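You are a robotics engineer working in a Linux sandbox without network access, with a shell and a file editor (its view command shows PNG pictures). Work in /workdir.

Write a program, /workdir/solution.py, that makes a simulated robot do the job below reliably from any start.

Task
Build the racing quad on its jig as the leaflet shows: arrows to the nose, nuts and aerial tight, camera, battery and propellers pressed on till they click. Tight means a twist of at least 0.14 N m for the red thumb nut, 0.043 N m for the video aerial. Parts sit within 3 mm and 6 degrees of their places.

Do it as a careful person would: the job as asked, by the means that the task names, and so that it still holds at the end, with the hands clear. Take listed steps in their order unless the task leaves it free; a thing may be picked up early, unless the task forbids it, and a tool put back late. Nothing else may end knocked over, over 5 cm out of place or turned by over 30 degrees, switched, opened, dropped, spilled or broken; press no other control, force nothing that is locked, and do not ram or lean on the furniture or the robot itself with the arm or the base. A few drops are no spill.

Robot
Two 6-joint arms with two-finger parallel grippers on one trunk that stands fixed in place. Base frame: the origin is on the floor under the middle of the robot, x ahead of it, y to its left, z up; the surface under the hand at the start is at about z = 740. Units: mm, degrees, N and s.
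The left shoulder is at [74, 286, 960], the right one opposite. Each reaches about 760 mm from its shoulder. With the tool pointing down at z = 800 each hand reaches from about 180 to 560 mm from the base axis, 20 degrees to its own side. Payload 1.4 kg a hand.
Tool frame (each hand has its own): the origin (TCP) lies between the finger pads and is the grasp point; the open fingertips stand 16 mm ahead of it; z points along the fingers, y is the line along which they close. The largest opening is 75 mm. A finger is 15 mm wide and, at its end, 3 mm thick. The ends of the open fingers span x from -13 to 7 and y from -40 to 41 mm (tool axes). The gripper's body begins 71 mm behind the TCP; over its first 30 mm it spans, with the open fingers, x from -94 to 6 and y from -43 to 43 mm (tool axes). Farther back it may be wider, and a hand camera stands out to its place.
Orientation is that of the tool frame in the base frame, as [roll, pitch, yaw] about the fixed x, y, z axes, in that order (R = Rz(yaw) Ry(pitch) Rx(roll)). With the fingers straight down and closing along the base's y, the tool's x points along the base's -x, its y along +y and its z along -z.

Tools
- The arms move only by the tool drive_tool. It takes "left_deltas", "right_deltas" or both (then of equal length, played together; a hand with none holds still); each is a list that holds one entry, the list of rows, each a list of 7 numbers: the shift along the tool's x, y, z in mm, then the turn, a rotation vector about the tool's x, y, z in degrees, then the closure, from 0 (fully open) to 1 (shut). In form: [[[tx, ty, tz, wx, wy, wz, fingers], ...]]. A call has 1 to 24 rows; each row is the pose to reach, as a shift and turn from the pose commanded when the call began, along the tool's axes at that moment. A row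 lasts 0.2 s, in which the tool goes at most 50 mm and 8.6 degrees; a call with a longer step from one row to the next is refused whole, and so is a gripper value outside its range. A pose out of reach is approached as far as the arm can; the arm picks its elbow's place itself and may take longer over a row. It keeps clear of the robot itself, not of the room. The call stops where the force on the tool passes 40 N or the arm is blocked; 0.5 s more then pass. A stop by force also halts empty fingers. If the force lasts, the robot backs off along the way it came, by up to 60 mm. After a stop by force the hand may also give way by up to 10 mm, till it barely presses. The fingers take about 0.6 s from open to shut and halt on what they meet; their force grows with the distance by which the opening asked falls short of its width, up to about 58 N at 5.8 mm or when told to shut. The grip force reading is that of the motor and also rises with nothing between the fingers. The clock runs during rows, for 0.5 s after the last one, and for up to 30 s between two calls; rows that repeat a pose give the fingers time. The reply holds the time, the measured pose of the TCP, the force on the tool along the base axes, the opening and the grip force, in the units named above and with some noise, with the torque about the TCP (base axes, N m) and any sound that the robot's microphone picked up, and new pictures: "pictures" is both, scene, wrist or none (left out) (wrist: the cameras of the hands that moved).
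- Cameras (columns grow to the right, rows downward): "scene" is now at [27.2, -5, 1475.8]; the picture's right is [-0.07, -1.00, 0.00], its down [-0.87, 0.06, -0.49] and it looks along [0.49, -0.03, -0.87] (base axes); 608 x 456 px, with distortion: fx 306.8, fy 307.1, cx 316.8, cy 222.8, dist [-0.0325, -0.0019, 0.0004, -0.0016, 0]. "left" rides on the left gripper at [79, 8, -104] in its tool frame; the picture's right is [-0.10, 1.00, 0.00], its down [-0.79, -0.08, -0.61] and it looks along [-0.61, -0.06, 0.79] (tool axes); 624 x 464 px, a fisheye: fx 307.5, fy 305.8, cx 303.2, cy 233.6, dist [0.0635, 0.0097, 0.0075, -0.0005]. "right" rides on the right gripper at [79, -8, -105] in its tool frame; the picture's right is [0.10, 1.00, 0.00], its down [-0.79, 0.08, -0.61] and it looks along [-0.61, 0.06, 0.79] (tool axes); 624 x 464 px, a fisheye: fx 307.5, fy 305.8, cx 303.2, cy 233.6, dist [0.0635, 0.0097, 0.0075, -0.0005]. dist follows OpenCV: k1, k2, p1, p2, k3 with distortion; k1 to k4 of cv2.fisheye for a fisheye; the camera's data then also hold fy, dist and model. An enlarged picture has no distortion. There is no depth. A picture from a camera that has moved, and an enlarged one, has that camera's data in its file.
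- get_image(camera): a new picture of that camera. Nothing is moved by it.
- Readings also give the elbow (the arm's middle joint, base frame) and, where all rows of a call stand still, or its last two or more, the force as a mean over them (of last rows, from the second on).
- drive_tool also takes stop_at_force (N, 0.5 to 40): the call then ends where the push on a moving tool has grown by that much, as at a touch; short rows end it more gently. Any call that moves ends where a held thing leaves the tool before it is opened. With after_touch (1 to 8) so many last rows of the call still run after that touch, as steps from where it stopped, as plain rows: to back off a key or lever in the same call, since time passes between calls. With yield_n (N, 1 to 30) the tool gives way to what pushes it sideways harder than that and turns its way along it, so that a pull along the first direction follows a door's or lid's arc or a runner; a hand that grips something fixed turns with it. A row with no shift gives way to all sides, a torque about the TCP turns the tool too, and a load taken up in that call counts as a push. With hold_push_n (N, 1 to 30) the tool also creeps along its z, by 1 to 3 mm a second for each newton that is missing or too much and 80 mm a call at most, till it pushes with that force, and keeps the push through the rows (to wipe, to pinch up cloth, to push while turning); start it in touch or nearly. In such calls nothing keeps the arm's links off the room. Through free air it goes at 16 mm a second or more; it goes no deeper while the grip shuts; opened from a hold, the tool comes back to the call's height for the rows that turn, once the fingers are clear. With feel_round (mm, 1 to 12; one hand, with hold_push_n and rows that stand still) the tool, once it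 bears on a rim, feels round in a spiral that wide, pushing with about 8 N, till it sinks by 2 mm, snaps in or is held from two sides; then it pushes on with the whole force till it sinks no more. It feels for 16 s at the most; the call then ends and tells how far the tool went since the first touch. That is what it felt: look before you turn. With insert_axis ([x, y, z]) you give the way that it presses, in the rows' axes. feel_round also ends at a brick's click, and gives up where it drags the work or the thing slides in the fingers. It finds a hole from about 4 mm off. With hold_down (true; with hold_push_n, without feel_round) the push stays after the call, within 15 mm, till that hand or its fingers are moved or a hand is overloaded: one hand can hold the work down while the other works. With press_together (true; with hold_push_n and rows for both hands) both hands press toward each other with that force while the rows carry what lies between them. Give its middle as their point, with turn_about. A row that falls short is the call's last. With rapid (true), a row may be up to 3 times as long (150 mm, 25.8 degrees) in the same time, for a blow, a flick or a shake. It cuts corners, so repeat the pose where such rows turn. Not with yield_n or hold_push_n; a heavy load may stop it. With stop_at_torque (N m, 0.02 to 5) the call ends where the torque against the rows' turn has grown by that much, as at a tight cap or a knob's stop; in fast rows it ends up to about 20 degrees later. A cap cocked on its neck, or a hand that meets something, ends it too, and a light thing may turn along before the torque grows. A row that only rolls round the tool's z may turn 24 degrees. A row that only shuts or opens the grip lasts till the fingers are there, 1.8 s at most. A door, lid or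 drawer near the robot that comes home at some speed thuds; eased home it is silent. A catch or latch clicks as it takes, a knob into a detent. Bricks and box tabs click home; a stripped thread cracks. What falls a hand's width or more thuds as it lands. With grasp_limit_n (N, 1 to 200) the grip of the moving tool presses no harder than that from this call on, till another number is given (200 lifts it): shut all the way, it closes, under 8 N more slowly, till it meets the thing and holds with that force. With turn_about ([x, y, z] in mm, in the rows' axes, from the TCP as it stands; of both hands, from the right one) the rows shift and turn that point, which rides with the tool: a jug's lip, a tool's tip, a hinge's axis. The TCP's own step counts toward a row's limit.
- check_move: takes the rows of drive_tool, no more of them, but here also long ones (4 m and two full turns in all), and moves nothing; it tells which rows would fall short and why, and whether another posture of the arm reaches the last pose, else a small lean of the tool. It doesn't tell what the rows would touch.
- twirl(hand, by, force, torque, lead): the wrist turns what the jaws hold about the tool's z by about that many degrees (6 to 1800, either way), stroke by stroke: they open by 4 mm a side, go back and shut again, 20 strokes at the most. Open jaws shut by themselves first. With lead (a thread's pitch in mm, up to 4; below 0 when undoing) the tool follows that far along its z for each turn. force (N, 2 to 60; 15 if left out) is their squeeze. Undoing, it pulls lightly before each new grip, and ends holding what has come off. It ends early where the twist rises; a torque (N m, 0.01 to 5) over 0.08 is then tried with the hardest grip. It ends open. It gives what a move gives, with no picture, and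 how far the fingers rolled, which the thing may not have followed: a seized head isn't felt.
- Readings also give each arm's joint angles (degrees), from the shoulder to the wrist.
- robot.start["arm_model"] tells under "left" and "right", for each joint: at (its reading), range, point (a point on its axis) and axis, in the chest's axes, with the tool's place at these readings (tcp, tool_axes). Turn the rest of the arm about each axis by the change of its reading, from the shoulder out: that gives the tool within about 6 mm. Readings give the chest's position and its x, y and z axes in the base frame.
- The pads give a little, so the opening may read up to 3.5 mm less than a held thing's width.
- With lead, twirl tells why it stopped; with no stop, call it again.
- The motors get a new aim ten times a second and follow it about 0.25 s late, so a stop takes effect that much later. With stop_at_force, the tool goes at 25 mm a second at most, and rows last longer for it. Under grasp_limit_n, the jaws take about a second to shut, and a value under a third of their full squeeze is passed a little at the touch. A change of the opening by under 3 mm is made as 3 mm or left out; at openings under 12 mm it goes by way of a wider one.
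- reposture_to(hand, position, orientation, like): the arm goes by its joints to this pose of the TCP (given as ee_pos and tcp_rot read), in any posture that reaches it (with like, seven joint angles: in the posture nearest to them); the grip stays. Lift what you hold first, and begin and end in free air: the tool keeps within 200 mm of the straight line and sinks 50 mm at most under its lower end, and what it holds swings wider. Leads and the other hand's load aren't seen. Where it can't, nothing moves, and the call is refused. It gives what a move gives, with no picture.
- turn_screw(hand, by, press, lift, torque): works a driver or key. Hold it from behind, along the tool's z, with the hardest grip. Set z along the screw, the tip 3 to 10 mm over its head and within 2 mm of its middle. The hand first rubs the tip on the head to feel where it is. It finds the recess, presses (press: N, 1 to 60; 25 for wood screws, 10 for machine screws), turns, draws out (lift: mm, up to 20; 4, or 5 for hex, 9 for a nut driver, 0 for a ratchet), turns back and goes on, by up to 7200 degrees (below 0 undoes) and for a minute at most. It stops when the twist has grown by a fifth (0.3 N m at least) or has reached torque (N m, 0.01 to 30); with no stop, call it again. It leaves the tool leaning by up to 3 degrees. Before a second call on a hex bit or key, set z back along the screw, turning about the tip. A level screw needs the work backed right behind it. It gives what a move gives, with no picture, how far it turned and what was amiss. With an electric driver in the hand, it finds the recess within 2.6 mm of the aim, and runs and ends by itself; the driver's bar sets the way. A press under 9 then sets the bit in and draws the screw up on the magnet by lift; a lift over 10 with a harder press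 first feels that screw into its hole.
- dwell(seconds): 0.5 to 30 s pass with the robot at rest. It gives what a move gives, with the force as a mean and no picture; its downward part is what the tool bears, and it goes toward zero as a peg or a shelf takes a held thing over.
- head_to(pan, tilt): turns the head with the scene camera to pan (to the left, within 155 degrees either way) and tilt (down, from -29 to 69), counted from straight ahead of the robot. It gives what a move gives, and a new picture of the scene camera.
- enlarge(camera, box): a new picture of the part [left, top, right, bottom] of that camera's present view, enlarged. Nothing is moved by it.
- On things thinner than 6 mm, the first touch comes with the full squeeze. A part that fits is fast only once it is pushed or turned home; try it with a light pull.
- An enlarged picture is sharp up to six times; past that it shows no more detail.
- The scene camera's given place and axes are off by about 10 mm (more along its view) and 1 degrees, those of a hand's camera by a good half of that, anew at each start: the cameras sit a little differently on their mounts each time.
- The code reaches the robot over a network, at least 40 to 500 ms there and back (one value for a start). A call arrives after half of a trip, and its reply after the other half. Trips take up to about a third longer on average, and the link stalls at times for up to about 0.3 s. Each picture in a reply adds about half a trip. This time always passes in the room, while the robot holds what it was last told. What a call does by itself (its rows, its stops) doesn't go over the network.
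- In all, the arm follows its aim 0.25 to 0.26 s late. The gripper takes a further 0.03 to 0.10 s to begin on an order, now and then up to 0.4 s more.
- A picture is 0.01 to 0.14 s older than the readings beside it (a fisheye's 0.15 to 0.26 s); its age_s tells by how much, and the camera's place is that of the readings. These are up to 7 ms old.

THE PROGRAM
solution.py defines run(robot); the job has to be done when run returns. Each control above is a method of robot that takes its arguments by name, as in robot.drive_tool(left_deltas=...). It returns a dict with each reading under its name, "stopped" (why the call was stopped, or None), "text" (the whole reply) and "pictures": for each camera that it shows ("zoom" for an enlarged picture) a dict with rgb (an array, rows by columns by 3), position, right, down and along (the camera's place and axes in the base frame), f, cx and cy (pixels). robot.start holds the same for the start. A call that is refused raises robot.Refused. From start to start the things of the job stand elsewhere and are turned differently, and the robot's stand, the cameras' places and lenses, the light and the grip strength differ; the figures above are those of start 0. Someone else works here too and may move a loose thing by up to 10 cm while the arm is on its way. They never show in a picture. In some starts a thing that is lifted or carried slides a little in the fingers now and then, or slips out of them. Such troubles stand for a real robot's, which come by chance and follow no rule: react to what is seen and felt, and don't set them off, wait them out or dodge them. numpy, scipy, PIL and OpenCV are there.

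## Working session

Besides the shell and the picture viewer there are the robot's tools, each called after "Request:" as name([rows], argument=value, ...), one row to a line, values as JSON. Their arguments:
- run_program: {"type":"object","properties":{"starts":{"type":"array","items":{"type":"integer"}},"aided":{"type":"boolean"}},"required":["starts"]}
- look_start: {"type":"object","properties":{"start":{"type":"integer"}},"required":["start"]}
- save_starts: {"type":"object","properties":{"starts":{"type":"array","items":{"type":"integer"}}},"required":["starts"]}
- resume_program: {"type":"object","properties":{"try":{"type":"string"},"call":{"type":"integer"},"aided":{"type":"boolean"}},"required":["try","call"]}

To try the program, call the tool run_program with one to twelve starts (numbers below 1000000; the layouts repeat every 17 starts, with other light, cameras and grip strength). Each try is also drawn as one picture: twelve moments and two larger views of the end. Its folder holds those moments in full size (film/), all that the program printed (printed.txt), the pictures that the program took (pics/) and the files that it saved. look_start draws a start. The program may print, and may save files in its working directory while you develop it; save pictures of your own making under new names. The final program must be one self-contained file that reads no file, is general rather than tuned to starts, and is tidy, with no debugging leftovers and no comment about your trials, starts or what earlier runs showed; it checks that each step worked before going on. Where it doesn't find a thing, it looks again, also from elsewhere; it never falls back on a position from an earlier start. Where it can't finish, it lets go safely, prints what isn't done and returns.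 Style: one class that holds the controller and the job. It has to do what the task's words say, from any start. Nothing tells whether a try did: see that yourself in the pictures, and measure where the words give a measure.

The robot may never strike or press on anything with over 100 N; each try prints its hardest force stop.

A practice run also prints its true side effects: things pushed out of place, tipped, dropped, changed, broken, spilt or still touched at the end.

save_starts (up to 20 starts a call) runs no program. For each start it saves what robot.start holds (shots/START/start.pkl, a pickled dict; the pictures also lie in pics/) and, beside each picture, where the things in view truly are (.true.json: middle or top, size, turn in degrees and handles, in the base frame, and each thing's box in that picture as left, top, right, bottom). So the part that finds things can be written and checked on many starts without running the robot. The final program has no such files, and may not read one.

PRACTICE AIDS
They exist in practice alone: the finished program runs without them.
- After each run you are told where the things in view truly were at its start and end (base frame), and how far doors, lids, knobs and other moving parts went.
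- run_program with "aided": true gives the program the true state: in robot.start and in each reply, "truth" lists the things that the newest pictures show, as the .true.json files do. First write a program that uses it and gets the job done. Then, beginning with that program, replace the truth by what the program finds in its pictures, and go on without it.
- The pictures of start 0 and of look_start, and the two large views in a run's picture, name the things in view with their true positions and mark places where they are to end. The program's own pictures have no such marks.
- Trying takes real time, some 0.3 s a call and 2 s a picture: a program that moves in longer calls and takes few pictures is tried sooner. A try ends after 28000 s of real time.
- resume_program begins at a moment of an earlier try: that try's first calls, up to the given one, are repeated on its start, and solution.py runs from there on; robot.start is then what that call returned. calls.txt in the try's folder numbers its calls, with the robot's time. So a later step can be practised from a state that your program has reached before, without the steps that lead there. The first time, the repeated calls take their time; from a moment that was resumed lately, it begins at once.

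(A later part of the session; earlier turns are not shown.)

Request:
run_program(starts=[33,53,45,42])

```text
start 33: the program ran to its end; ended at 2110 s after 845 calls; force stops 0; side effects: none; picture: runs/036_start33/film.png
truly, at the start (base frame, mm): bottom plate middle [277.0, -242.0, 782.0], turned -90.0 degrees; green motor arm middle [244.0, 405.0, 755.0], turned -114.0 degrees; green motor arm middle [355.0, 160.0, 755.0], turned 61.0 degrees; purple motor arm middle [342.0, 225.0, 755.0], turned 80.0 degrees; purple motor arm middle [436.0, 205.0, 755.0], turned 90.0 degrees; red speed controller board middle [457.0, -169.0, 746.0], turned -113.0 degrees; blue flight controller board middle [499.0, -342.0, 746.0], turned -74.0 degrees; yellow video transmitter board middle [263.0, -89.0, 746.0], turned -132.0 degrees; top plate middle [362.0, -240.0, 759.0], turned -90.0 degrees; spacer sleeve middle [529.0, -170.0, 767.0], turned -90.0 degrees; spacer sleeve middle [529.0, -225.0, 767.0], turned -90.0 degrees; green push-on propeller middle [433.0, 333.0, 745.0], turned -108.0 degrees; green push-on propeller middle [312.0, 327.0, 745.0], turned -105.0 degrees; purple push-on propeller middle [385.0, 379.0, 745.0], turned -85.0 degrees; purple push-on propeller middle [277.0, 62.0, 745.0], turned -1.0 degrees; red thumb nut middle [240.0, -401.0, 747.0], turned -20.0 degrees
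truly, at the end (base frame, mm): bottom plate middle [414.0, -1.0, 790.0], turned -91.0 degrees; green motor arm middle [462.0, -47.0, 780.0], turned -44.0 degrees; green motor arm middle [368.0, 47.0, 780.0], turned 135.0 degrees; purple motor arm middle [367.0, -47.0, 780.0], turned -135.0 degrees; purple motor arm middle [462.0, 46.0, 780.0], turned 44.0 degrees; red speed controller board middle [414.0, 0.0, 775.0], turned -91.0 degrees; blue flight controller board middle [414.0, 0.0, 787.0], turned -91.0 degrees; yellow video transmitter board middle [414.0, 0.0, 799.0], turned -91.0 degrees; top plate middle [415.0, 1.0, 812.0], turned -91.0 degrees; spacer sleeve middle [415.0, 52.0, 785.0], turned -113.0 degrees; spacer sleeve middle [414.0, -52.0, 785.0], turned -90.0 degrees; green push-on propeller middle [489.0, -73.0, 791.0], turned 134.0 degrees; green push-on propeller middle [341.0, 74.0, 791.0], turned 137.0 degrees; purple push-on propeller middle [489.0, 73.0, 791.0], turned -134.0 degrees; purple push-on propeller middle [340.0, -74.0, 791.0], turned -135.0 degrees; red thumb nut middle [415.0, 52.0, 815.0], turned -24.0 degrees
Looking again: the camera did not click.
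Looking again: the aerial does not lie as expected.
The quad is built.

start 53: the program ran to its end; ended at 2011 s after 852 calls; force stops 0; side effects: none; picture: runs/036_start53/film.png
truly, at the start (base frame, mm): bottom plate middle [313.0, -135.0, 782.0], turned -90.0 degrees; green motor arm middle [314.0, 187.0, 755.0], turned 100.0 degrees; green motor arm middle [443.0, 321.0, 755.0], turned 98.0 degrees; purple motor arm middle [374.0, 274.0, 755.0], turned 90.0 degrees; purple motor arm middle [472.0, 311.0, 755.0], turned 90.0 degrees; red speed controller board middle [350.0, -19.0, 746.0], turned -171.0 degrees; blue flight controller board middle [517.0, -94.0, 746.0], turned 144.0 degrees; yellow video transmitter board middle [297.0, 51.0, 746.0], turned 58.0 degrees; top plate middle [398.0, -134.0, 759.0], turned -90.0 degrees; spacer sleeve middle [565.0, -64.0, 767.0], turned -90.0 degrees; spacer sleeve middle [565.0, -119.0, 767.0], turned -90.0 degrees; green push-on propeller middle [473.0, 451.0, 745.0], turned -96.0 degrees; green push-on propeller middle [329.0, 355.0, 745.0], turned -157.0 degrees; purple push-on propeller middle [389.0, 485.0, 745.0], turned -103.0 degrees; purple push-on propeller middle [318.0, 512.0, 745.0], turned 52.0 degrees; red thumb nut middle [476.0, -218.0, 747.0], turned -81.0 degrees
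truly, at the end (base frame, mm): bottom plate middle [450.0, 105.0, 790.0], turned -90.0 degrees; green motor arm middle [402.0, 153.0, 780.0], turned 135.0 degrees; green motor arm middle [497.0, 59.0, 780.0], turned -45.0 degrees; purple motor arm middle [403.0, 59.0, 780.0], turned -134.0 degrees; purple motor arm middle [497.0, 153.0, 780.0], turned 44.0 degrees; red speed controller board middle [449.0, 106.0, 775.0], turned -90.0 degrees; blue flight controller board middle [449.0, 106.0, 787.0], turned -90.0 degrees; yellow video transmitter board middle [449.0, 106.0, 799.0], turned -90.0 degrees; top plate middle [450.0, 107.0, 812.0], turned -90.0 degrees; spacer sleeve middle [450.0, 158.0, 785.0], turned -73.0 degrees; spacer sleeve middle [450.0, 55.0, 785.0], turned -32.0 degrees; green push-on propeller middle [524.0, 32.0, 791.0], turned 135.0 degrees; green push-on propeller middle [376.0, 180.0, 791.0], turned 135.0 degrees; purple push-on propeller middle [376.0, 32.0, 791.0], turned -135.0 degrees; purple push-on propeller middle [524.0, 180.0, 791.0], turned 46.0 degrees; red thumb nut middle [450.0, 54.0, 815.0], turned 64.0 degrees
Looking again: the green arm does not lie as expected.
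The quad is built.

start 45: the program ran to its end; ended at 2136 s after 1010 calls; force stops 0; side effects: none; picture: runs/036_start45/film.png
truly, at the start (base frame, mm): bottom plate middle [313.0, -65.0, 782.0], turned -90.0 degrees; green motor arm middle [315.0, 289.0, 755.0], turned 104.0 degrees; green motor arm middle [416.0, 397.0, 755.0], turned 93.0 degrees; purple motor arm middle [369.0, 400.0, 755.0], turned 86.0 degrees; purple motor arm middle [469.0, 364.0, 755.0], turned 91.0 degrees; red speed controller board middle [370.0, 55.0, 746.0], turned 132.0 degrees; blue flight controller board middle [460.0, -167.0, 746.0], turned 163.0 degrees; yellow video transmitter board middle [292.0, 124.0, 746.0], turned -161.0 degrees; top plate middle [398.0, -63.0, 759.0], turned -90.0 degrees; spacer sleeve middle [565.0, 7.0, 767.0], turned -90.0 degrees; spacer sleeve middle [565.0, -48.0, 767.0], turned -90.0 degrees; green push-on propeller middle [472.0, 522.0, 745.0], turned -96.0 degrees; green push-on propeller middle [323.0, 555.0, 745.0], turned -85.0 degrees; purple push-on propeller middle [444.0, 584.0, 745.0], turned 50.0 degrees; purple push-on propeller middle [287.0, 512.0, 745.0], turned -110.0 degrees; red thumb nut middle [428.0, 74.0, 748.0], turned 162.0 degrees
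truly, at the end (base frame, mm): bottom plate middle [449.0, 175.0, 790.0], turned -90.0 degrees; green motor arm middle [402.0, 224.0, 780.0], turned 135.0 degrees; green motor arm middle [497.0, 130.0, 780.0], turned -44.0 degrees; purple motor arm middle [497.0, 223.0, 780.0], turned 44.0 degrees; purple motor arm middle [402.0, 129.0, 780.0], turned -134.0 degrees; red speed controller board middle [449.0, 177.0, 775.0], turned -90.0 degrees; blue flight controller board middle [449.0, 177.0, 787.0], turned -90.0 degrees; yellow video transmitter board middle [449.0, 177.0, 799.0], turned -90.0 degrees; top plate middle [449.0, 177.0, 812.0], turned -91.0 degrees; spacer sleeve middle [449.0, 125.0, 785.0], turned -108.0 degrees; spacer sleeve middle [450.0, 229.0, 785.0], turned -151.0 degrees; green push-on propeller middle [375.0, 251.0, 791.0], turned 135.0 degrees; green push-on propeller middle [524.0, 103.0, 791.0], turned 135.0 degrees; purple push-on propeller middle [376.0, 101.0, 791.0], turned 45.0 degrees; purple push-on propeller middle [524.0, 250.0, 791.0], turned -134.0 degrees; red thumb nut middle [449.0, 228.0, 815.0], turned -43.0 degrees
Looking again: the camera has slid too far in the fingers.
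The quad is built.

start 42: the program ran to its end; ended at 2063 s after 940 calls; force stops 0; side effects: none; picture: runs/036_start42/film.png
truly, at the start (base frame, mm): bottom plate middle [313.0, -135.0, 782.0], turned -90.0 degrees; green motor arm middle [325.0, 157.0, 755.0], turned 110.0 degrees; green motor arm middle [409.0, 274.0, 755.0], turned 106.0 degrees; purple motor arm middle [357.0, 275.0, 755.0], turned 76.0 degrees; purple motor arm middle [453.0, 343.0, 755.0], turned 89.0 degrees; red speed controller board middle [323.0, -291.0, 746.0], turned -132.0 degrees; blue flight controller board middle [516.0, -233.0, 746.0], turned -120.0 degrees; yellow video transmitter board middle [488.0, -74.0, 746.0], turned -10.0 degrees; top plate middle [398.0, -134.0, 759.0], turned -90.0 degrees; spacer sleeve middle [565.0, -64.0, 767.0], turned -90.0 degrees; spacer sleeve middle [565.0, -119.0, 767.0], turned -90.0 degrees; green push-on propeller middle [544.0, 415.0, 745.0], turned -131.0 degrees; green push-on propeller middle [349.0, 462.0, 745.0], turned -81.0 degrees; purple push-on propeller middle [433.0, 484.0, 745.0], turned -58.0 degrees; purple push-on propeller middle [302.0, 379.0, 745.0], turned -85.0 degrees; red thumb nut middle [294.0, 42.0, 747.0], turned 112.0 degrees
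truly, at the end (base frame, mm): bottom plate middle [449.0, 105.0, 790.0], turned -90.0 degrees; green motor arm middle [403.0, 153.0, 780.0], turned 135.0 degrees; green motor arm middle [497.0, 59.0, 780.0], turned -43.0 degrees; purple motor arm middle [403.0, 59.0, 780.0], turned -135.0 degrees; purple motor arm middle [497.0, 153.0, 780.0], turned 44.0 degrees; red speed controller board middle [449.0, 106.0, 775.0], turned -90.0 degrees; blue flight controller board middle [449.0, 106.0, 787.0], turned -90.0 degrees; yellow video transmitter board middle [449.0, 106.0, 799.0], turned -90.0 degrees; top plate middle [449.0, 106.0, 812.0], turned -90.0 degrees; spacer sleeve middle [449.0, 158.0, 785.0], turned -67.0 degrees; spacer sleeve middle [449.0, 54.0, 785.0], turned -32.0 degrees; green push-on propeller middle [376.0, 180.0, 791.0], turned 136.0 degrees; green push-on propeller middle [525.0, 33.0, 791.0], turned 135.0 degrees; purple push-on propeller middle [375.0, 33.0, 791.0], turned -135.0 degrees; purple push-on propeller middle [525.0, 179.0, 791.0], turned -137.0 degrees; red thumb nut middle [450.0, 54.0, 815.0], turned 136.0 degrees
Looking again: the camera does not lie as expected.
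The quad is built.
```

```bash
cd /workdir; for s in 33 53 45 42; do echo == $s; awk '/ pick /{p=$2" "$3; pit=$0; sub(/.*pitch /,"",pit); split(pit,a," ")} /PRESS/{f=$2; getline; s=($0~/blocked/)?"B":"-"; c=($0~/snap/)?"C":"-"; printf "%s:%s%s%s(%s) ", substr(p,1,2), f, s, c, a[1]} END{print ""}' runs/036_start$s/log.txt; awk '/ pick /{if(n)print name, n, last; n=0; name=$2; last=""} /turn /{n++; t[n]=$7; last=t[n-4]" "t[n-3]" "t[n-2]" "t[n-1]" "t[n]}' runs/036_start$s/log.txt; grep -o -h -E "heard: [a-z ]+|leant[^;]*" runs/036_start$s/log.txt | sort | uniq -c; done; python - <<'E'
from PIL import Image
ims=[Image.open(f'/workdir/runs/036_start{s}/film.png') for s in (33,53,45,42)]
print(ims[0].size)
E
```

```text
== 33
ca:22--(-12) ca:30--(-12) ca:37--(-12) ca:22-C(-4) pu:22-C(-12) gr:22-C(0) gr:22-C(32) pu:22--(10) pu:30-C(10) ba:22--(12) ba:22-C(12) 
nut 27 -0.03 0.14 0.21 0.25 0.26
nut 23 0.1 0.11 0.15 0.21 0.3
aerial 12 -0.04 0.04 -0.11 0.22 0.34
      6 heard: snap
== 53
ca:22-C(12) pu:22-C(12) gr:22--(22) gr:30-C(22) gr:22--(0) gr:30-C(0) pu:22-C(12) ba:22-C(0) 
nut 33 -0.12 0.13 0.2 0.25 0.24
nut 30 -0.09 0.12 0.13 0.2 0.35
aerial 13 -0.06 0.04 -0.02 0.18 0.37
      6 heard: snap
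== 45
ca:22-C(-12) pu:22--(12) pu:30-C(12) gr:22--(12) gr:30-C(12) gr:22--(22) gr:30-C(22) pu:22--(32) pu:30-C(32) ba:22--(11) ba:22-C(11) 
nut 51 0.13 0.03 -0.03 0.24 0.28
nut 44 0.12 0.2 0.25 0.17 0.27
aerial 11 0.02 0.0 0.02 -0.08 0.36
      6 heard: snap
== 42
ca:22-C(12) pu:22-C(0) gr:22-C(22) pu:22--(-12) pu:30-C(-12) gr:22--(32) gr:30-C(32) ba:22-C(0) 
nut 31 -0.08 0.14 0.13 0.24 0.33
nut 44 -0.05 0.21 0.22 0.22 0.39
aerial 10 -0.03 0.01 -0.05 0.19 0.43
      6 heard: snap
(1280, 1000)
```

View /workdir/runs/036_start33/film.png

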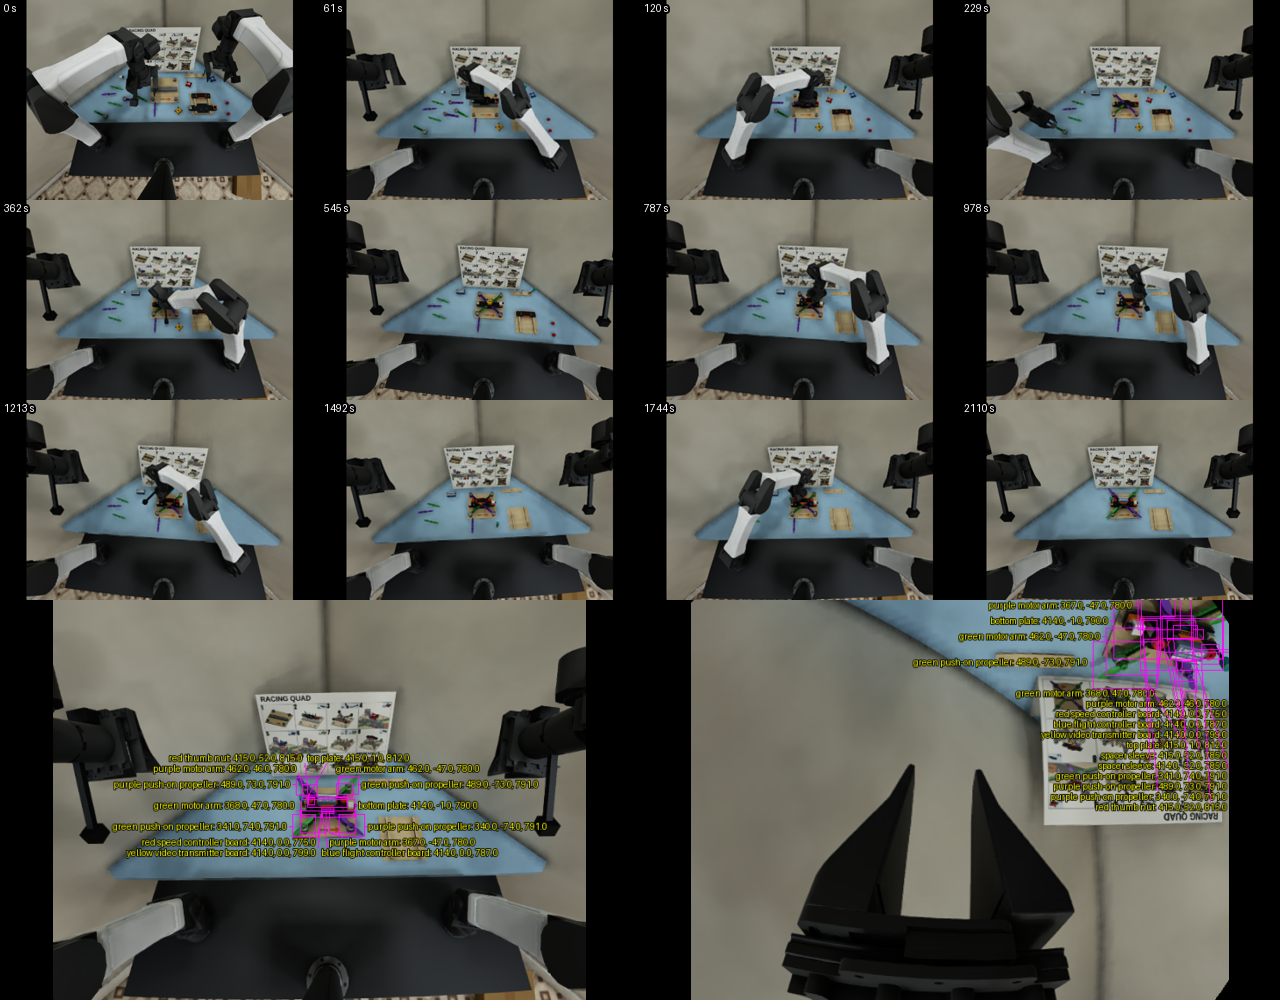

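```bash
cd /workdir; grep -l -i crack runs/*/log.txt; for d in runs/03*; do awk -v d=$d '/ pick /{if(m>0)printf "%s %.2f; ", name, m; m=0; name=$2} /turn .*Tz/{if($7>m)m=$7} END{print d}' $d/log.txt; done | grep aerial; grep -A60 "pick aerial.*final" runs/036_start42/log.txt | grep -E "turn|pick" | cut -c1-100;  grep -A70 "pick aerial.*final" runs/036_start45/log.txt | grep -E "turn|pick" | cut -c1-100; cat src/a_geometry.py src/b_solids.py
```

```text
aerial 0.34; runs/032_start23
aerial 0.04; runs/033_start24
aerial 0.07; runs/033_start25
nut 0.04; aerial 0.07; runs/033_start26
aerial 0.06; runs/033_start27
nut 0.38; nut 0.35; aerial 0.41; runs/034_start17
nut 0.29; nut 0.30; aerial 0.29; runs/034_start18
nut 0.32; nut 0.28; aerial 0.37; runs/034_start29
nut 0.31; nut 0.30; aerial 0.38; runs/035_start30
nut 0.35; nut 0.28; aerial 0.28; runs/035_start31
nut 0.30; nut 0.29; aerial 0.40; runs/035_start32
nut 0.33; nut 0.53; aerial 0.04; aerial 0.04; runs/035_start36
nut 0.26; nut 0.30; aerial 0.34; runs/036_start33
nut 0.33; nut 0.39; aerial 0.43; runs/036_start42
nut 0.28; nut 0.27; aerial 0.36; runs/036_start45
nut 0.25; nut 0.35; aerial 0.37; runs/036_start53
 pick aerial left cost 0.0 final w 17.8 at [-3.  0. 68.] pitch 0 0 open 33.8 33.8 stroke 150.0 from 
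   turn 0 -149 lag 0.5 Tz 0.01 o 16.7 [-1.   0.1  0. ] 
   turn 0 -149 lag 0.5 Tz 0.04 o 16.7 [-2.  -1.7  0.1] 
   turn 0 -149 lag 0.6 Tz 0.03 o 16.7 [-2.4 -1.2  0.5] 
   turn 0 -149 lag 0.7 Tz 0.01 o 16.7 [-1.1 -0.8  0.7] 
   turn 0 -149 lag 0.6 Tz 0.01 o 16.7 [-0.1 -0.2 -0.9] 
 pick aerial left cost 0.0 final w 17.8 at [ 3. -0. 68.] pitch 0 0 open 33.8 33.8 stroke 150.0 from 
   turn 0 -85 lag 0.0 Tz -0.01 o 16.7 [-0.8 -0.5 -0. ] STOP
   turn -85 -93 lag 0.5 Tz 0.01 o 16.7  
   turn -93 -150 lag 0.3 Tz 0.02 o 16.7  
   turn 0 -150 lag 0.5 Tz 0.06 o 16.7 [-1.5  0.7 -1.3] 
   turn 0 -149 lag 0.9 Tz 0.01 o 16.7 [-1.  -2.  -0.1] 
   turn 0 -149 lag 0.6 Tz 0.01 o 16.7 [-0.6 -0.3 -0.9] 
   turn 0 -149 lag 0.7 Tz 0.02 o 16.7 [-0.5  0.3 -0.6] 
   turn 0 -149 lag 0.9 Tz 0.0 o 16.7 [-1.  -1.4  1.4] 
"""Builds the racing quad on its jig.

Every part is known as a small solid model.  The head camera finds the parts; the hand
cameras fit the models to the edges in their pictures, which tells where a part lies, how
it sits in the fingers and where its seat is.  The same fits keep correcting the arms'
readings.  Lengths are in mm, angles in degrees, poses are 4 x 4 matrices.
"""
from copy import copy
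from itertools import product
from types import SimpleNamespace as Record

import cv2
import numpy as np
from scipy.spatial import ConvexHull
from scipy.spatial.transform import Rotation

cv2.setNumThreads(1)

# ---------------------------------------------------------------- poses

UP = np.array([0.0, 0.0, 1.0])
TABLE_Z = 740.0


def turn(axes, degrees):
    return Rotation.from_euler(axes, degrees, degrees=True).as_matrix()


def pose(position=(0, 0, 0), rotation=np.eye(3)):
    T = np.eye(4)
    T[:3, :3], T[:3, 3] = rotation, position
    return T


def flat(x, y, z, yaw=0.0):
    return pose((x, y, z), turn("z", yaw))


def inverse(T):
    return pose(-T[:3, :3].T @ T[:3, 3], T[:3, :3].T)


def carry(T, points):
    return np.asarray(points, float) @ T[:3, :3].T + T[:3, 3]


def shifted(T, shift):
    return pose(shift) @ T


def raised(T, height):
    return shifted(T, (0, 0, height))


def step_of(T):
    """A pose as six numbers: its shift and its rotation vector."""
    return np.r_[T[:3, 3], Rotation.from_matrix(T[:3, :3]).as_rotvec(degrees=True)]


def pose_of(step):
    return pose(step[:3], Rotation.from_rotvec(step[3:], degrees=True).as_matrix())


def yaw_of(T):
    return np.degrees(np.arctan2(T[1, 0], T[0, 0]))


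def tilt_of(T):
    return np.degrees(np.arccos(np.clip(T[2, 2], -1, 1)))


def wrap(angle, period=360.0):
    return (angle + period / 2) % period - period / 2


def norm(v):
    return np.linalg.norm(v, axis=-1)


def unit(v):
    return v / np.maximum(norm(v), 1e-9)[..., None]


def dot(a, b):
    return (a * b).sum(-1)


# ---------------------------------------------------------------- solid models
# A shape is a set of convex solids, pierced by upright holes.  Its edges are kept as rows of
# (centre, tangent, outward direction, radius of the rounding, reach of the rounding, side).


def edge_rows(points, tangent, normal_a, normal_b, bevel):
    points, tangent, normal_a, normal_b = np.broadcast_arrays(points, tangent, normal_a, normal_b)
    outward = unit(normal_a + normal_b)
    reach = dot(outward, normal_a)[:, None]
    centre = points - outward * bevel / reach
    return np.hstack([centre, tangent, outward, 0 * reach + bevel, reach, 0 * reach])


def along(a, b, spacing=1.5):
    count = max(1, round(norm(b - a) / spacing + 0.013))
    return a + (b - a) * ((np.arange(count) + 0.5) / count)[:, None]


def rim(x, y, radius, z, slope_a, slope_b, bevel=0.0):
    """A round edge between two faces whose normals are given as (outward, upward)."""
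    count = max(12, round(4 * radius + 0.013))
    angle = np.arange(count) * 2 * np.pi / count
    out = np.c_[np.cos(angle), np.sin(angle), 0 * angle]
    return edge_rows(out * radius + (x, y, z), np.cross(UP, out), out * slope_a[0] + UP * slope_a[1],
                     out * slope_b[0] + UP * slope_b[1], bevel)


def solid(corners, colour, edges):
    hull = ConvexHull(corners)
    faces = hull.equations[np.unique(hull.equations.round(4) + 0.0, axis=0, return_index=True)[1]]
    return Record(corners=np.asarray(corners, float), faces=faces, colour=colour, edges=edges, volume=hull.volume)


def slab(outline, z0, z1, colour, bevel=0.0):
    """A convex outline, given anticlockwise, drawn up from z0 to z1."""
    foot = np.c_[outline, np.full(len(outline), z0)]
    top = foot + UP * (z1 - z0)
    tangents = unit(np.roll(foot, -1, 0) - foot)
    normals = np.cross(tangents, UP)
    edges = []
    for i in range(len(foot)):
        j = (i + 1) % len(foot)
        edges.append(edge_rows(along(top[i], top[j]), tangents[i], normals[i], UP, bevel))
        if z1 - z0 > 0.5:
            edges.append(edge_rows(along(foot[i], foot[j]), tangents[i], normals[i], -UP, bevel))
            edges.append(edge_rows(along(foot[j], top[j]), UP, normals[i], normals[j], bevel))
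    return solid(np.vstack([foot, top]), colour, np.vstack(edges))


def box(x0, x1, y0, y1, z0, z1, colour, bevel=0.0):
    return slab([(x0, y0), (x1, y0), (x1, y1), (x0, y1)], z0, z1, colour, bevel)


def rounded(half_x, half_y, radius):
    """The outline of a rectangle with round corners."""
    angles = np.radians([(quarter + t) * 90 for quarter in range(4) for t in (0, 0.25, 0.5, 0.75, 1)])
    signs = np.repeat([(1, 1), (-1, 1), (-1, -1), (1, -1)], 5, 0)
    return signs * (half_x - radius, half_y - radius) + radius * np.c_[np.cos(angles), np.sin(angles)]


def lathed(x, y, profile, colour, bevel=0.0):
    """A convex round body on an upright axis; the profile lists (radius, z) from below."""
    profile = np.array(profile, float)
    runs = unit(np.diff(profile, axis=0))
    slopes = [(0, -1), *np.c_[runs[:, 1], -runs[:, 0]], (0, 1)]
    edges = [rim(x, y, r, z, slopes[i], slopes[i + 1], bevel) for i, (r, z) in enumerate(profile)]
    for a, b in zip(profile, profile[1:]):
        edges += [[(x, y, z, 0, 0, 1, 0, 0, 0, r, 1, side) for r, z in along(a, b) for side in (-1, 1)]]
    sides = 16 if len(profile) < 3 else 12
    angle = np.arange(sides) * 2 * np.pi / sides
    corners = [(x + 1.01 * r * np.cos(a), y + 1.01 * r * np.sin(a), z) for r, z in profile for a in angle]
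    return solid(corners, colour, np.vstack(edges))


def disc(x, y, radius, z0, z1, colour, bevel=0.0):
    return lathed(x, y, [(radius, z0), (radius, z1)], colour, bevel)


def faceted(corners, colour, bevel=0.0):
    """The convex hull of some corners."""
    hull, edges = ConvexHull(corners), []
    for i, triangle in enumerate(hull.simplices):
        for k, j in enumerate(hull.neighbors[i]):
            normal_a, normal_b = hull.equations[[i, j], :3]
            if j > i and normal_a @ normal_b < 0.97:
                a, b = hull.points[np.delete(triangle, k)]
                edges.append(edge_rows(along(a, b, 1.0), unit(b - a), normal_a, normal_b, bevel))
    return solid(corners, colour, np.vstack(edges))


def moved(piece, T):
    edges = piece.edges.copy()
    edges[:, :3] = carry(T, edges[:, :3])
    edges[:, 3:6], edges[:, 6:9] = edges[:, 3:6] @ T[:3, :3].T, edges[:, 6:9] @ T[:3, :3].T
    return solid(carry(T, piece.corners), piece.colour, edges)


def arrow(x0, x1, x2, y, half_shaft, half_head, z, colour):
    """A printed arrow that points along x."""
    return [box(x0, x1, y - half_shaft, y + half_shaft, z - 0.3, z + 0.05, colour),
            slab([(x1, y - half_head), (x2, y), (x1, y + half_head)], z - 0.3, z + 0.05, colour)]


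def shape(solids, holes=()):
    """Joins solids; a hole is (x, y, radius, foot z, top z)."""
    faces = np.tile([0, 0, 0, -1.0], (len(solids), max(len(s.faces) for s in solids), 1))
    for k, s in enumerate(solids):
        faces[k, :len(s.faces)] = s.faces
    edges = [s.edges for s in solids]
    for x, y, radius, z0, z1 in holes:
        edges += [rim(x, y, radius, z1, (-1, 0), (0, 1)), rim(x, y, radius, z0, (-1, 0), (0, -1))]
    middles = np.array([(s.corners.min(0) + s.corners.max(0)) / 2 for s in solids])
    radii = np.array([norm(s.corners - m).max() for s, m in zip(solids, middles)])
    corners = np.vstack([s.corners for s in solids])
    middle = (corners.min(0) + corners.max(0)) / 2
    return Record(solids=solids, faces=faces, colours=np.array([s.colour for s in solids], float), holes=holes,
                  edges=np.vstack(edges), middles=middles, radii=radii, corners=corners, middle=middle,
                  radius=norm(corners - middle).max(), centre=np.average(middles, 0, [s.volume for s in solids]))


def cast(form, eye, rays):
    """How far each ray from the eye goes till it meets the shape, and the colour and normal there."""
    depth, colour, normal = np.full(len(rays), np.inf), np.zeros((len(rays), 3)), np.zeros((len(rays), 3))
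    offsets = form.middles - eye
    ray, piece = np.nonzero(dot(offsets, offsets) - (rays @ offsets.T) ** 2 < form.radii ** 2)
    if not len(ray):
        return depth, colour, normal
    faces, ways = form.faces[piece], rays[ray]
    rate = np.einsum("nkj,nj->nk", faces[..., :3], ways)
    rate[rate == 0] = 1e-12
    crossing = -(form.faces[..., :3] @ eye + form.faces[..., 3])[piece] / rate
    entries = np.where(rate < 0, crossing, -np.inf)
    face = entries.argmax(1)
    enter, leave = entries.max(1), np.where(rate > 0, crossing, np.inf).min(1)
    normals = faces[np.arange(len(ray)), face, :3]
    for x, y, radius, _, _ in form.holes:
        start = eye[:2] - (x, y)
        inside = norm(start + ways[:, :2] * np.maximum(enter, 0)[:, None]) < radius
        a, b = dot(ways[inside, :2], ways[inside, :2]) + 1e-12, ways[inside, :2] @ start
        enter[inside] = (np.sqrt(np.maximum(b * b - a * (start @ start - radius ** 2), 0)) - b) / a
        normals[inside] = -UP
    hits = np.nonzero((enter < leave) & (enter > 0))[0]
    hits = hits[np.argsort(-enter[hits])]
    depth[ray[hits]], colour[ray[hits]], normal[ray[hits]] = enter[hits], form.colours[piece[hits]], normals[hits]
    return depth, colour, normal


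def edge_points(form, eye):
    """Where the shape's edges show from the eye: points, tangents, and which of them are outlines."""
    centre, tangent, outward = form.edges[:, :3], form.edges[:, 3:6], form.edges[:, 6:9]
    radius, reach, side = form.edges[:, 9:].T
    sight = unit(centre - eye)
    across = unit(np.cross(tangent, sight))
    lean = dot(across, outward)
    across *= np.where(side != 0, side, np.sign(lean))[:, None]
    outline = (side != 0) | (np.abs(lean) > reach)
    points = centre + radius[:, None] * np.where(outline[:, None], across, outward)
    usable = (outline | (dot(outward, sight) < 0)) & (np.abs(dot(tangent, sight)) < 0.97)
    return Record(points=points, tangent=tangent, across=across, outline=outline, usable=usable,
                  bevel=np.where(side != 0, 0, radius), bulge=np.abs(side) * np.sqrt(2 * radius / (1.02 - dot(tangent, sight) ** 2)))
```

```bash
cd /workdir; cat src/d_vision.py
```

```text
# ---------------------------------------------------------------- fitting models to pictures
# A body is a shape with a pose T, and what is believed of that pose: a mean (prior) and a
# covariance (spread) of the six-number step from it.  A view is a picture whose camera is such a body;
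# its riders are bodies that move with the camera.

OPPONENT = np.array([[0.3, 0.3, 0.3], [0.707, -0.707, 0], [0.408, 0.408, -0.816]])
SEEN = 0.28  # the least share of a thing's edges that shows where the thing is
FEW = 40  # with fewer edge samples in view, a thing is as good as hidden


def spread_of(xy, z, tilt, yaw):
    return np.diag(np.square([xy, xy, z, tilt, tilt, yaw]))


def level_spread(T, xy, z, tilt, yaw):
    """A spread along the room's axes, for a pose T in any attitude."""
    axes = np.kron(np.eye(2), T[:3, :3])
    return axes.T @ spread_of(xy, z, tilt, yaw) @ axes


def spread_within(T, sizes):
    """The spread of a pose T that wanders by these sizes along and about the axes it is given in."""
    lever = np.radians(np.cross(np.eye(3), T[:3, 3])).T
    axes = np.kron(np.eye(2), T[:3, :3].T) @ np.block([[np.eye(3), lever], [0 * lever, np.eye(3)]])
    return axes @ np.diag(np.square(sizes)) @ axes.T


def body(name, form, T, spread=None):
    return Record(name=name, form=form, T=T, prior=T, spread=spread, score=0.0, seen=0, sought=0, loose=False)


def settle(thing, T, spread):
    thing.T, thing.prior, thing.spread = T, T, spread


def tone(rgb):
    """Colours as brightness and two hues, in which a change of light is only an offset."""
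    return (np.log(np.asarray(rgb, np.float32) + 10) @ OPPONENT.T).astype(np.float32)


def camera_pose(picture):
    axes = np.array([picture["right"], picture["down"], picture["along"]]).T
    return pose(picture["position"], Rotation.from_matrix(axes).as_matrix())


def make_view(picture, T=None, spread=None):
    rgb = picture["rgb"].astype(np.float32)
    view = body("view", None, camera_pose(picture) if T is None else T, spread)
    view.f, view.centre, view.size = picture["f"], np.array([picture["cx"], picture["cy"]]), np.array(rgb.shape[1::-1])
    view.riders = []
    view.rgb, view.tones = cv2.GaussianBlur(rgb, (0, 0), 0.6), tone(cv2.GaussianBlur(rgb, (0, 0), 1.0))
    return view


def pixels(view, points):
    local = carry(inverse(view.T), points)
    return view.centre + view.f * local[..., :2] / np.maximum(local[..., 2:], 1e-3)


def sight_lines(view, uv):
    xy = (np.asarray(uv, float) - view.centre) / view.f
    return unit(np.concatenate([xy, np.ones_like(xy[..., :1])], -1)) @ view.T[:3, :3].T


def on_plane(view, uv, z):
    rays = sight_lines(view, uv)
    return view.T[:3, 3] + rays * (z - view.T[2, 3]) / np.minimum(rays[..., 2:], -1e-3)


def in_frame(view, uv, margin=0):
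    return ((uv >= margin) & (uv <= view.size - 1 - margin)).all(-1)


def reach_for(view, thing, length):
    """So many mm at the thing, as a reach in pixels."""
    return int(np.clip(length * view.f / norm(thing.T[:3, 3] - view.T[:3, 3]), 5, 40))


def read_pixels(image, uv):
    uv = uv.astype(np.float32)
    grid = uv.reshape(len(uv), -1, 2)
    found = cv2.remap(image, grid, None, cv2.INTER_LINEAR, borderMode=cv2.BORDER_REPLICATE)
    return found.reshape(*uv.shape[:-1], *image.shape[2:])


def trace(scene, eye, rays):
    """What the rays meet among the bodies or on the table: depth, shaded colour and which body."""
    depth = (TABLE_Z - eye[2]) / np.minimum(rays[:, 2], -1e-3)
    colour, owner = np.tile(np.array(TABLE_BLUE, float), (len(rays), 1)), np.full(len(rays), -1)
    for k, thing in enumerate(scene):
        back = inverse(thing.T)
        local_eye, local_rays = carry(back, eye), rays @ back[:3, :3].T
        offset = thing.form.middle - local_eye
        near = np.nonzero(offset @ offset - (local_rays @ offset) ** 2 < thing.form.radius ** 2)[0]
        if len(near):
            d, c, n = cast(thing.form, local_eye, local_rays[near])
            first = (d < depth[near]) | (np.isfinite(d) & (owner[near] < 0))
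            shade = 0.58 + 0.42 * (n[first] @ thing.T[2, :3]).clip(-0.6, 1)
            depth[near[first]], colour[near[first]], owner[near[first]] = d[first], c[first] * shade[:, None], k
    return depth, colour, owner


def visible_edges(view, thing, scene, most=400):
    """Samples of the body's edges that should show in the view, with the tones on their two sides."""
    eye = view.T[:3, 3]
    edge = edge_points(thing.form, carry(inverse(thing.T), eye))
    index = np.nonzero(edge.usable & in_frame(view, pixels(view, carry(thing.T, edge.points)), 4))[0]
    if len(index) > 3 * most:
        index = index[np.linspace(0, len(index) - 1, 3 * most).astype(int)]
    points, across = carry(thing.T, edge.points[index]), edge.across[index] @ thing.T[:3, :3].T
    distance = norm(points - eye)
    gap = np.maximum(1.5 * distance / view.f, 0.35 + 0.45 * edge.bevel[index])
    sides = np.vstack([points - across * gap[:, None], points + across * gap[:, None]])
    for rider, T in view.riders:
        rider.T = view.T @ T
    scene = [thing] + [other for other in scene + [rider for rider, _ in view.riders] if other is not thing]
    depth, colour, owner = trace(scene, eye, unit(sides - eye))
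    depth, tones, owner = depth.reshape(2, -1) - distance, tone(colour).reshape(2, -1, 3), owner.reshape(2, -1)
    slack = 4 * gap + 0.5 + edge.bulge[index] * np.sqrt(gap)
    at_edge = (owner == 0) & (np.abs(depth) < slack)
    keep = np.where(edge.outline[index], at_edge[0] & (depth[1] > -4 * gap - 0.5), at_edge[0] & at_edge[1])
    keep &= norm(tones[1] - tones[0]) > 0.16
    keep = np.nonzero(keep)[0]
    if len(keep) > most:
        keep = keep[np.linspace(0, len(keep) - 1, most).astype(int)]
    index, points = index[keep], points[keep]
    uv = pixels(view, points)
    tangent = unit(pixels(view, points + 0.1 * edge.tangent[index] @ thing.T[:3, :3].T) - uv)
    normal = tangent[:, ::-1] * (1, -1)
    normal *= np.sign(dot(normal, pixels(view, points + 0.1 * across[keep]) - uv))[:, None]
    return Record(view=view, thing=thing, index=index, points=edge.points[index], normal=normal,
                  inner=tones[0, keep], outer=tones[1, keep], outline=edge.outline[index])


def likeness(seen, expected):
    """From 0 to 1: how well steps of tone across an edge agree with the expected ones; shading may add to these."""
    shading = np.clip(seen[..., :1] - expected[..., :1], -0.35, 0.35)
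    expected = expected + shading * np.float32([1, 0, 0])
    square = np.maximum(dot(expected, expected), 0.04)
    share = dot(seen, expected) / square
    miss = np.sqrt(np.maximum(dot(seen, seen) / square - share ** 2, 0))
    return np.clip(np.minimum(1.6 * share, 1) - 0.9 * miss / np.maximum(share, 0.6), 0, 1)


def find_edges(samples, reach):
    """Looks across each sampled edge, up to reach pixels either way, for its place in the picture."""
    view, normal = samples.view, samples.normal
    uv = pixels(view, carry(samples.thing.T, samples.points))
    offsets = np.arange(-reach - 3, reach + 4)
    line = uv[:, None] + offsets[:, None] * normal[:, None]
    beside = 1.2 * normal[:, None, ::-1] * (1, -1)
    tones = read_pixels(view.tones, line)
    rgb = sum(read_pixels(view.rgb, line + k * beside) for k in (-1, 0, 1)) / 3
    match = likeness(tones[:, 4:] - tones[:, :-4], (samples.outer - samples.inner)[:, None])[:, 1:-1]
    slope = norm(rgb[:, 2:] - rgb[:, :-2])[:, 1:-1]
    before, here, after = slope[:, :-2], slope[:, 1:-1], slope[:, 2:]
    peak = (here >= before) & (here > after)
    merit = match * peak * (0.5 + 0.5 * here / (here.max(1, keepdims=True) + 1e-6))
    best = (merit * (1 - 0.5 * (offsets[3:-3] / (reach + 1)) ** 2)).argmax(1)
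    pick = np.arange(len(uv)), best
    fine = 0.5 * (before - after)[pick] / np.minimum((before + after - 2 * here)[pick], -1e-6)
    samples.found = uv + normal * (offsets[3:-3][best] + fine.clip(-0.5, 0.5))[:, None]
    samples.match = match[pick] * peak[pick] * in_frame(view, samples.found, 2)
    samples.weight = samples.match * np.minimum(here[pick] / 20, 1) * np.where(samples.outline, 1, 0.5)


def misses(samples):
    """How far, in pixels, the found edges lie from the model's, and how that changes with the
    steps of the body and of the camera."""
    view, thing, normal = samples.view, samples.thing, samples.normal
    relative = inverse(view.T) @ thing.T
    local = carry(relative, samples.points)
    xy = local[:, :2] / local[:, 2:]
    pull = np.c_[normal, -dot(normal, xy)] * view.f / local[:, 2:]
    pull_body = pull @ relative[:3, :3]
    return (dot(samples.found - view.centre - view.f * xy, normal),
            np.c_[pull_body, np.radians(np.cross(samples.points, pull_body))],
            -np.c_[pull, np.radians(np.cross(local, pull))])


def fit(views, things, scene, reach=12, most=400):
    """Moves the things and cameras that have a spread till the models lie on the pictures' edges.
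    Each gets its remaining covariance as .doubt; each thing is told how many of its edge
    samples were .sought and .seen, and their ratio as .score."""
    free = [b for b in (*views, *things) if b.spread is not None]
    slot = {id(b): np.arange(6 * k, 6 * k + 6) for k, b in enumerate(free)}
    reaches = [r for r in (40, 24, 14, 8) if r < reach] + [5, 3, 3]
    for k, reach in enumerate([int(reach)] + reaches):
        if k in (0, len(reaches) - 2):
            sets = [visible_edges(view, thing, scene, most) for view in views for thing in things]
            sets = [s for s in sets if len(s.points) > 3]
        for samples in sets:
            find_edges(samples, reach)
        for softness in (0.8 * reach, 0.45 * reach, 0.25 * reach):
            H, g = np.zeros((6 * len(free),) * 2), np.zeros(6 * len(free))
            for b in free:
                info = np.linalg.inv(b.spread)
                H[np.ix_(slot[id(b)], slot[id(b)])] = info
                g[slot[id(b)]] = -info @ step_of(inverse(b.prior) @ b.T)
            for samples in sets:
                miss, by_body, by_camera = misses(samples)
                weight = samples.weight / (1 + (miss / softness) ** 2) ** 2 / (0.5 + softness) ** 2
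                movers = [(b, J) for b, J in ((samples.thing, by_body), (samples.view, by_camera)) if id(b) in slot]
                if movers:
                    where, J = np.concatenate([slot[id(b)] for b, _ in movers]), np.hstack([J for _, J in movers])
                    H[np.ix_(where, where)] += J.T @ (J * weight[:, None])
                    g[where] += J.T @ (miss * weight)
            steps = np.linalg.solve(H, g)
            for b in free:
                b.T = b.T @ pose_of(steps[slot[id(b)]])
    doubt = np.linalg.inv(H)
    for b in free:
        b.doubt = doubt[np.ix_(slot[id(b)], slot[id(b)])]
    for thing in things:
        mine = [s for s in sets if s.thing is thing]
        hits = np.concatenate([(s.match > 0.25) & (np.abs(misses(s)[0]) < 1.5) for s in mine] or [[]])
        thing.seen, thing.sought, thing.score = hits.sum(), len(hits), hits.sum() / max(len(hits), 1)
    return sets


def best_shift(sets, reach, stride):
    """The shift in the picture that lays the sampled edges best on it, and how well they then agree."""
    view = sets[0].view
    uv = np.vstack([pixels(view, carry(s.thing.T, s.points)) for s in sets])
    normal, expected = np.vstack([s.normal for s in sets]), np.vstack([s.outer - s.inner for s in sets])
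    keep = np.linspace(0, len(uv) - 1, min(len(uv), 160)).astype(int)
    span = np.arange(-(reach // stride), reach // stride + 1) * stride
    shifts = np.stack(np.meshgrid(span, span), -1).reshape(-1, 2)
    places, gap = uv[keep, None] + shifts, normal[keep, None] * (1.2 + 0.6 * stride)
    steps = read_pixels(view.tones, places + gap) - read_pixels(view.tones, places - gap)
    agreement = likeness(steps, expected[keep, None]).mean(0)
    return shifts[agreement.argmax()], agreement.max()


def swing(view, point, shift):
    """The turn about the camera that moves a point by a shift in the picture."""
    uv = pixels(view, point)
    axis = np.cross(sight_lines(view, uv), sight_lines(view, uv + shift))
    return pose(view.T[:3, 3]) @ pose(rotation=Rotation.from_rotvec(axis).as_matrix()) @ pose(-view.T[:3, 3])


def lock_on(view, things, scene, reach):
    """Turns the camera, by up to reach pixels, to where the things' edges lie best on the picture."""
    sets = [s for s in (visible_edges(view, thing, scene, 120) for thing in things) if len(s.points) > 3]
    start, tried = view.T, []
    for roll in (0, -2, 2, -4, 4)[:1 + 2 * (reach // 40)] if sets else ():
        view.T = start @ flat(0, 0, 0, roll)
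        shift, merit = best_shift(sets, reach, 2 + reach // 40)
        tried.append((merit, inverse(swing(view, view.T[:3, 3] + 200 * sight_lines(view, view.size / 2), shift)) @ view.T))
    view.T = max(tried, key=lambda trial: trial[0], default=(0, start))[1]


def share_found(things):
    return sum(thing.seen for thing in things) / max(1.0, sum(thing.sought for thing in things))


def find_bearings(view, things, reach):
    """Fits the camera and the things in view from several starts and keeps the likeliest fit; tells if that was good."""
    trials = []
    for swing_reach, edge_reach in (reach, max(10, reach // 4)), (0, 18), (min(2 * reach + 20, 160), 20):
        camera, copies = copy(view), [copy(thing) for thing in things]
        if swing_reach:
            lock_on(camera, copies, copies, swing_reach)
        fit([camera], copies, copies, edge_reach, 250)
        change = step_of(inverse(view.prior) @ camera.T)
        surprise = np.sqrt(change @ np.linalg.solve(view.spread, change))
        trials.append((share_found(copies) - 0.02 * max(0, surprise - 5), camera, copies))
        if trials[-1][0] > 0.68:
            break
    merit, camera, copies = max(trials, key=lambda trial: trial[0])
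    if merit < SEEN:
        return False
    for original, fitted in zip([view, *things], [camera, *copies]):
        vars(original).update(vars(fitted))
    return True


def seek(view, thing, scene, spread, tries):
    """A copy of the thing, fitted from several starts within a spread, in a view that is taken as true."""
    camera, trials = copy(view), []
    camera.spread, scene = None, [other for other in scene if other is not thing]
    for k, draw in enumerate(np.random.default_rng(1).normal(size=(tries, 6))):
        trial = body(thing.name, thing.form, thing.prior, spread)
        trial.T = thing.prior @ pose_of(np.linalg.cholesky(spread) @ draw * (k > 0))
        fit([camera], [trial], scene, reach_for(view, thing, 2.5 + min(k, 1)), 300)
        trials.append(trial)
    most = max(trial.sought for trial in trials)
    return max(trials, key=lambda trial: trial.seen / max(trial.sought, 0.7 * most, 1))
```

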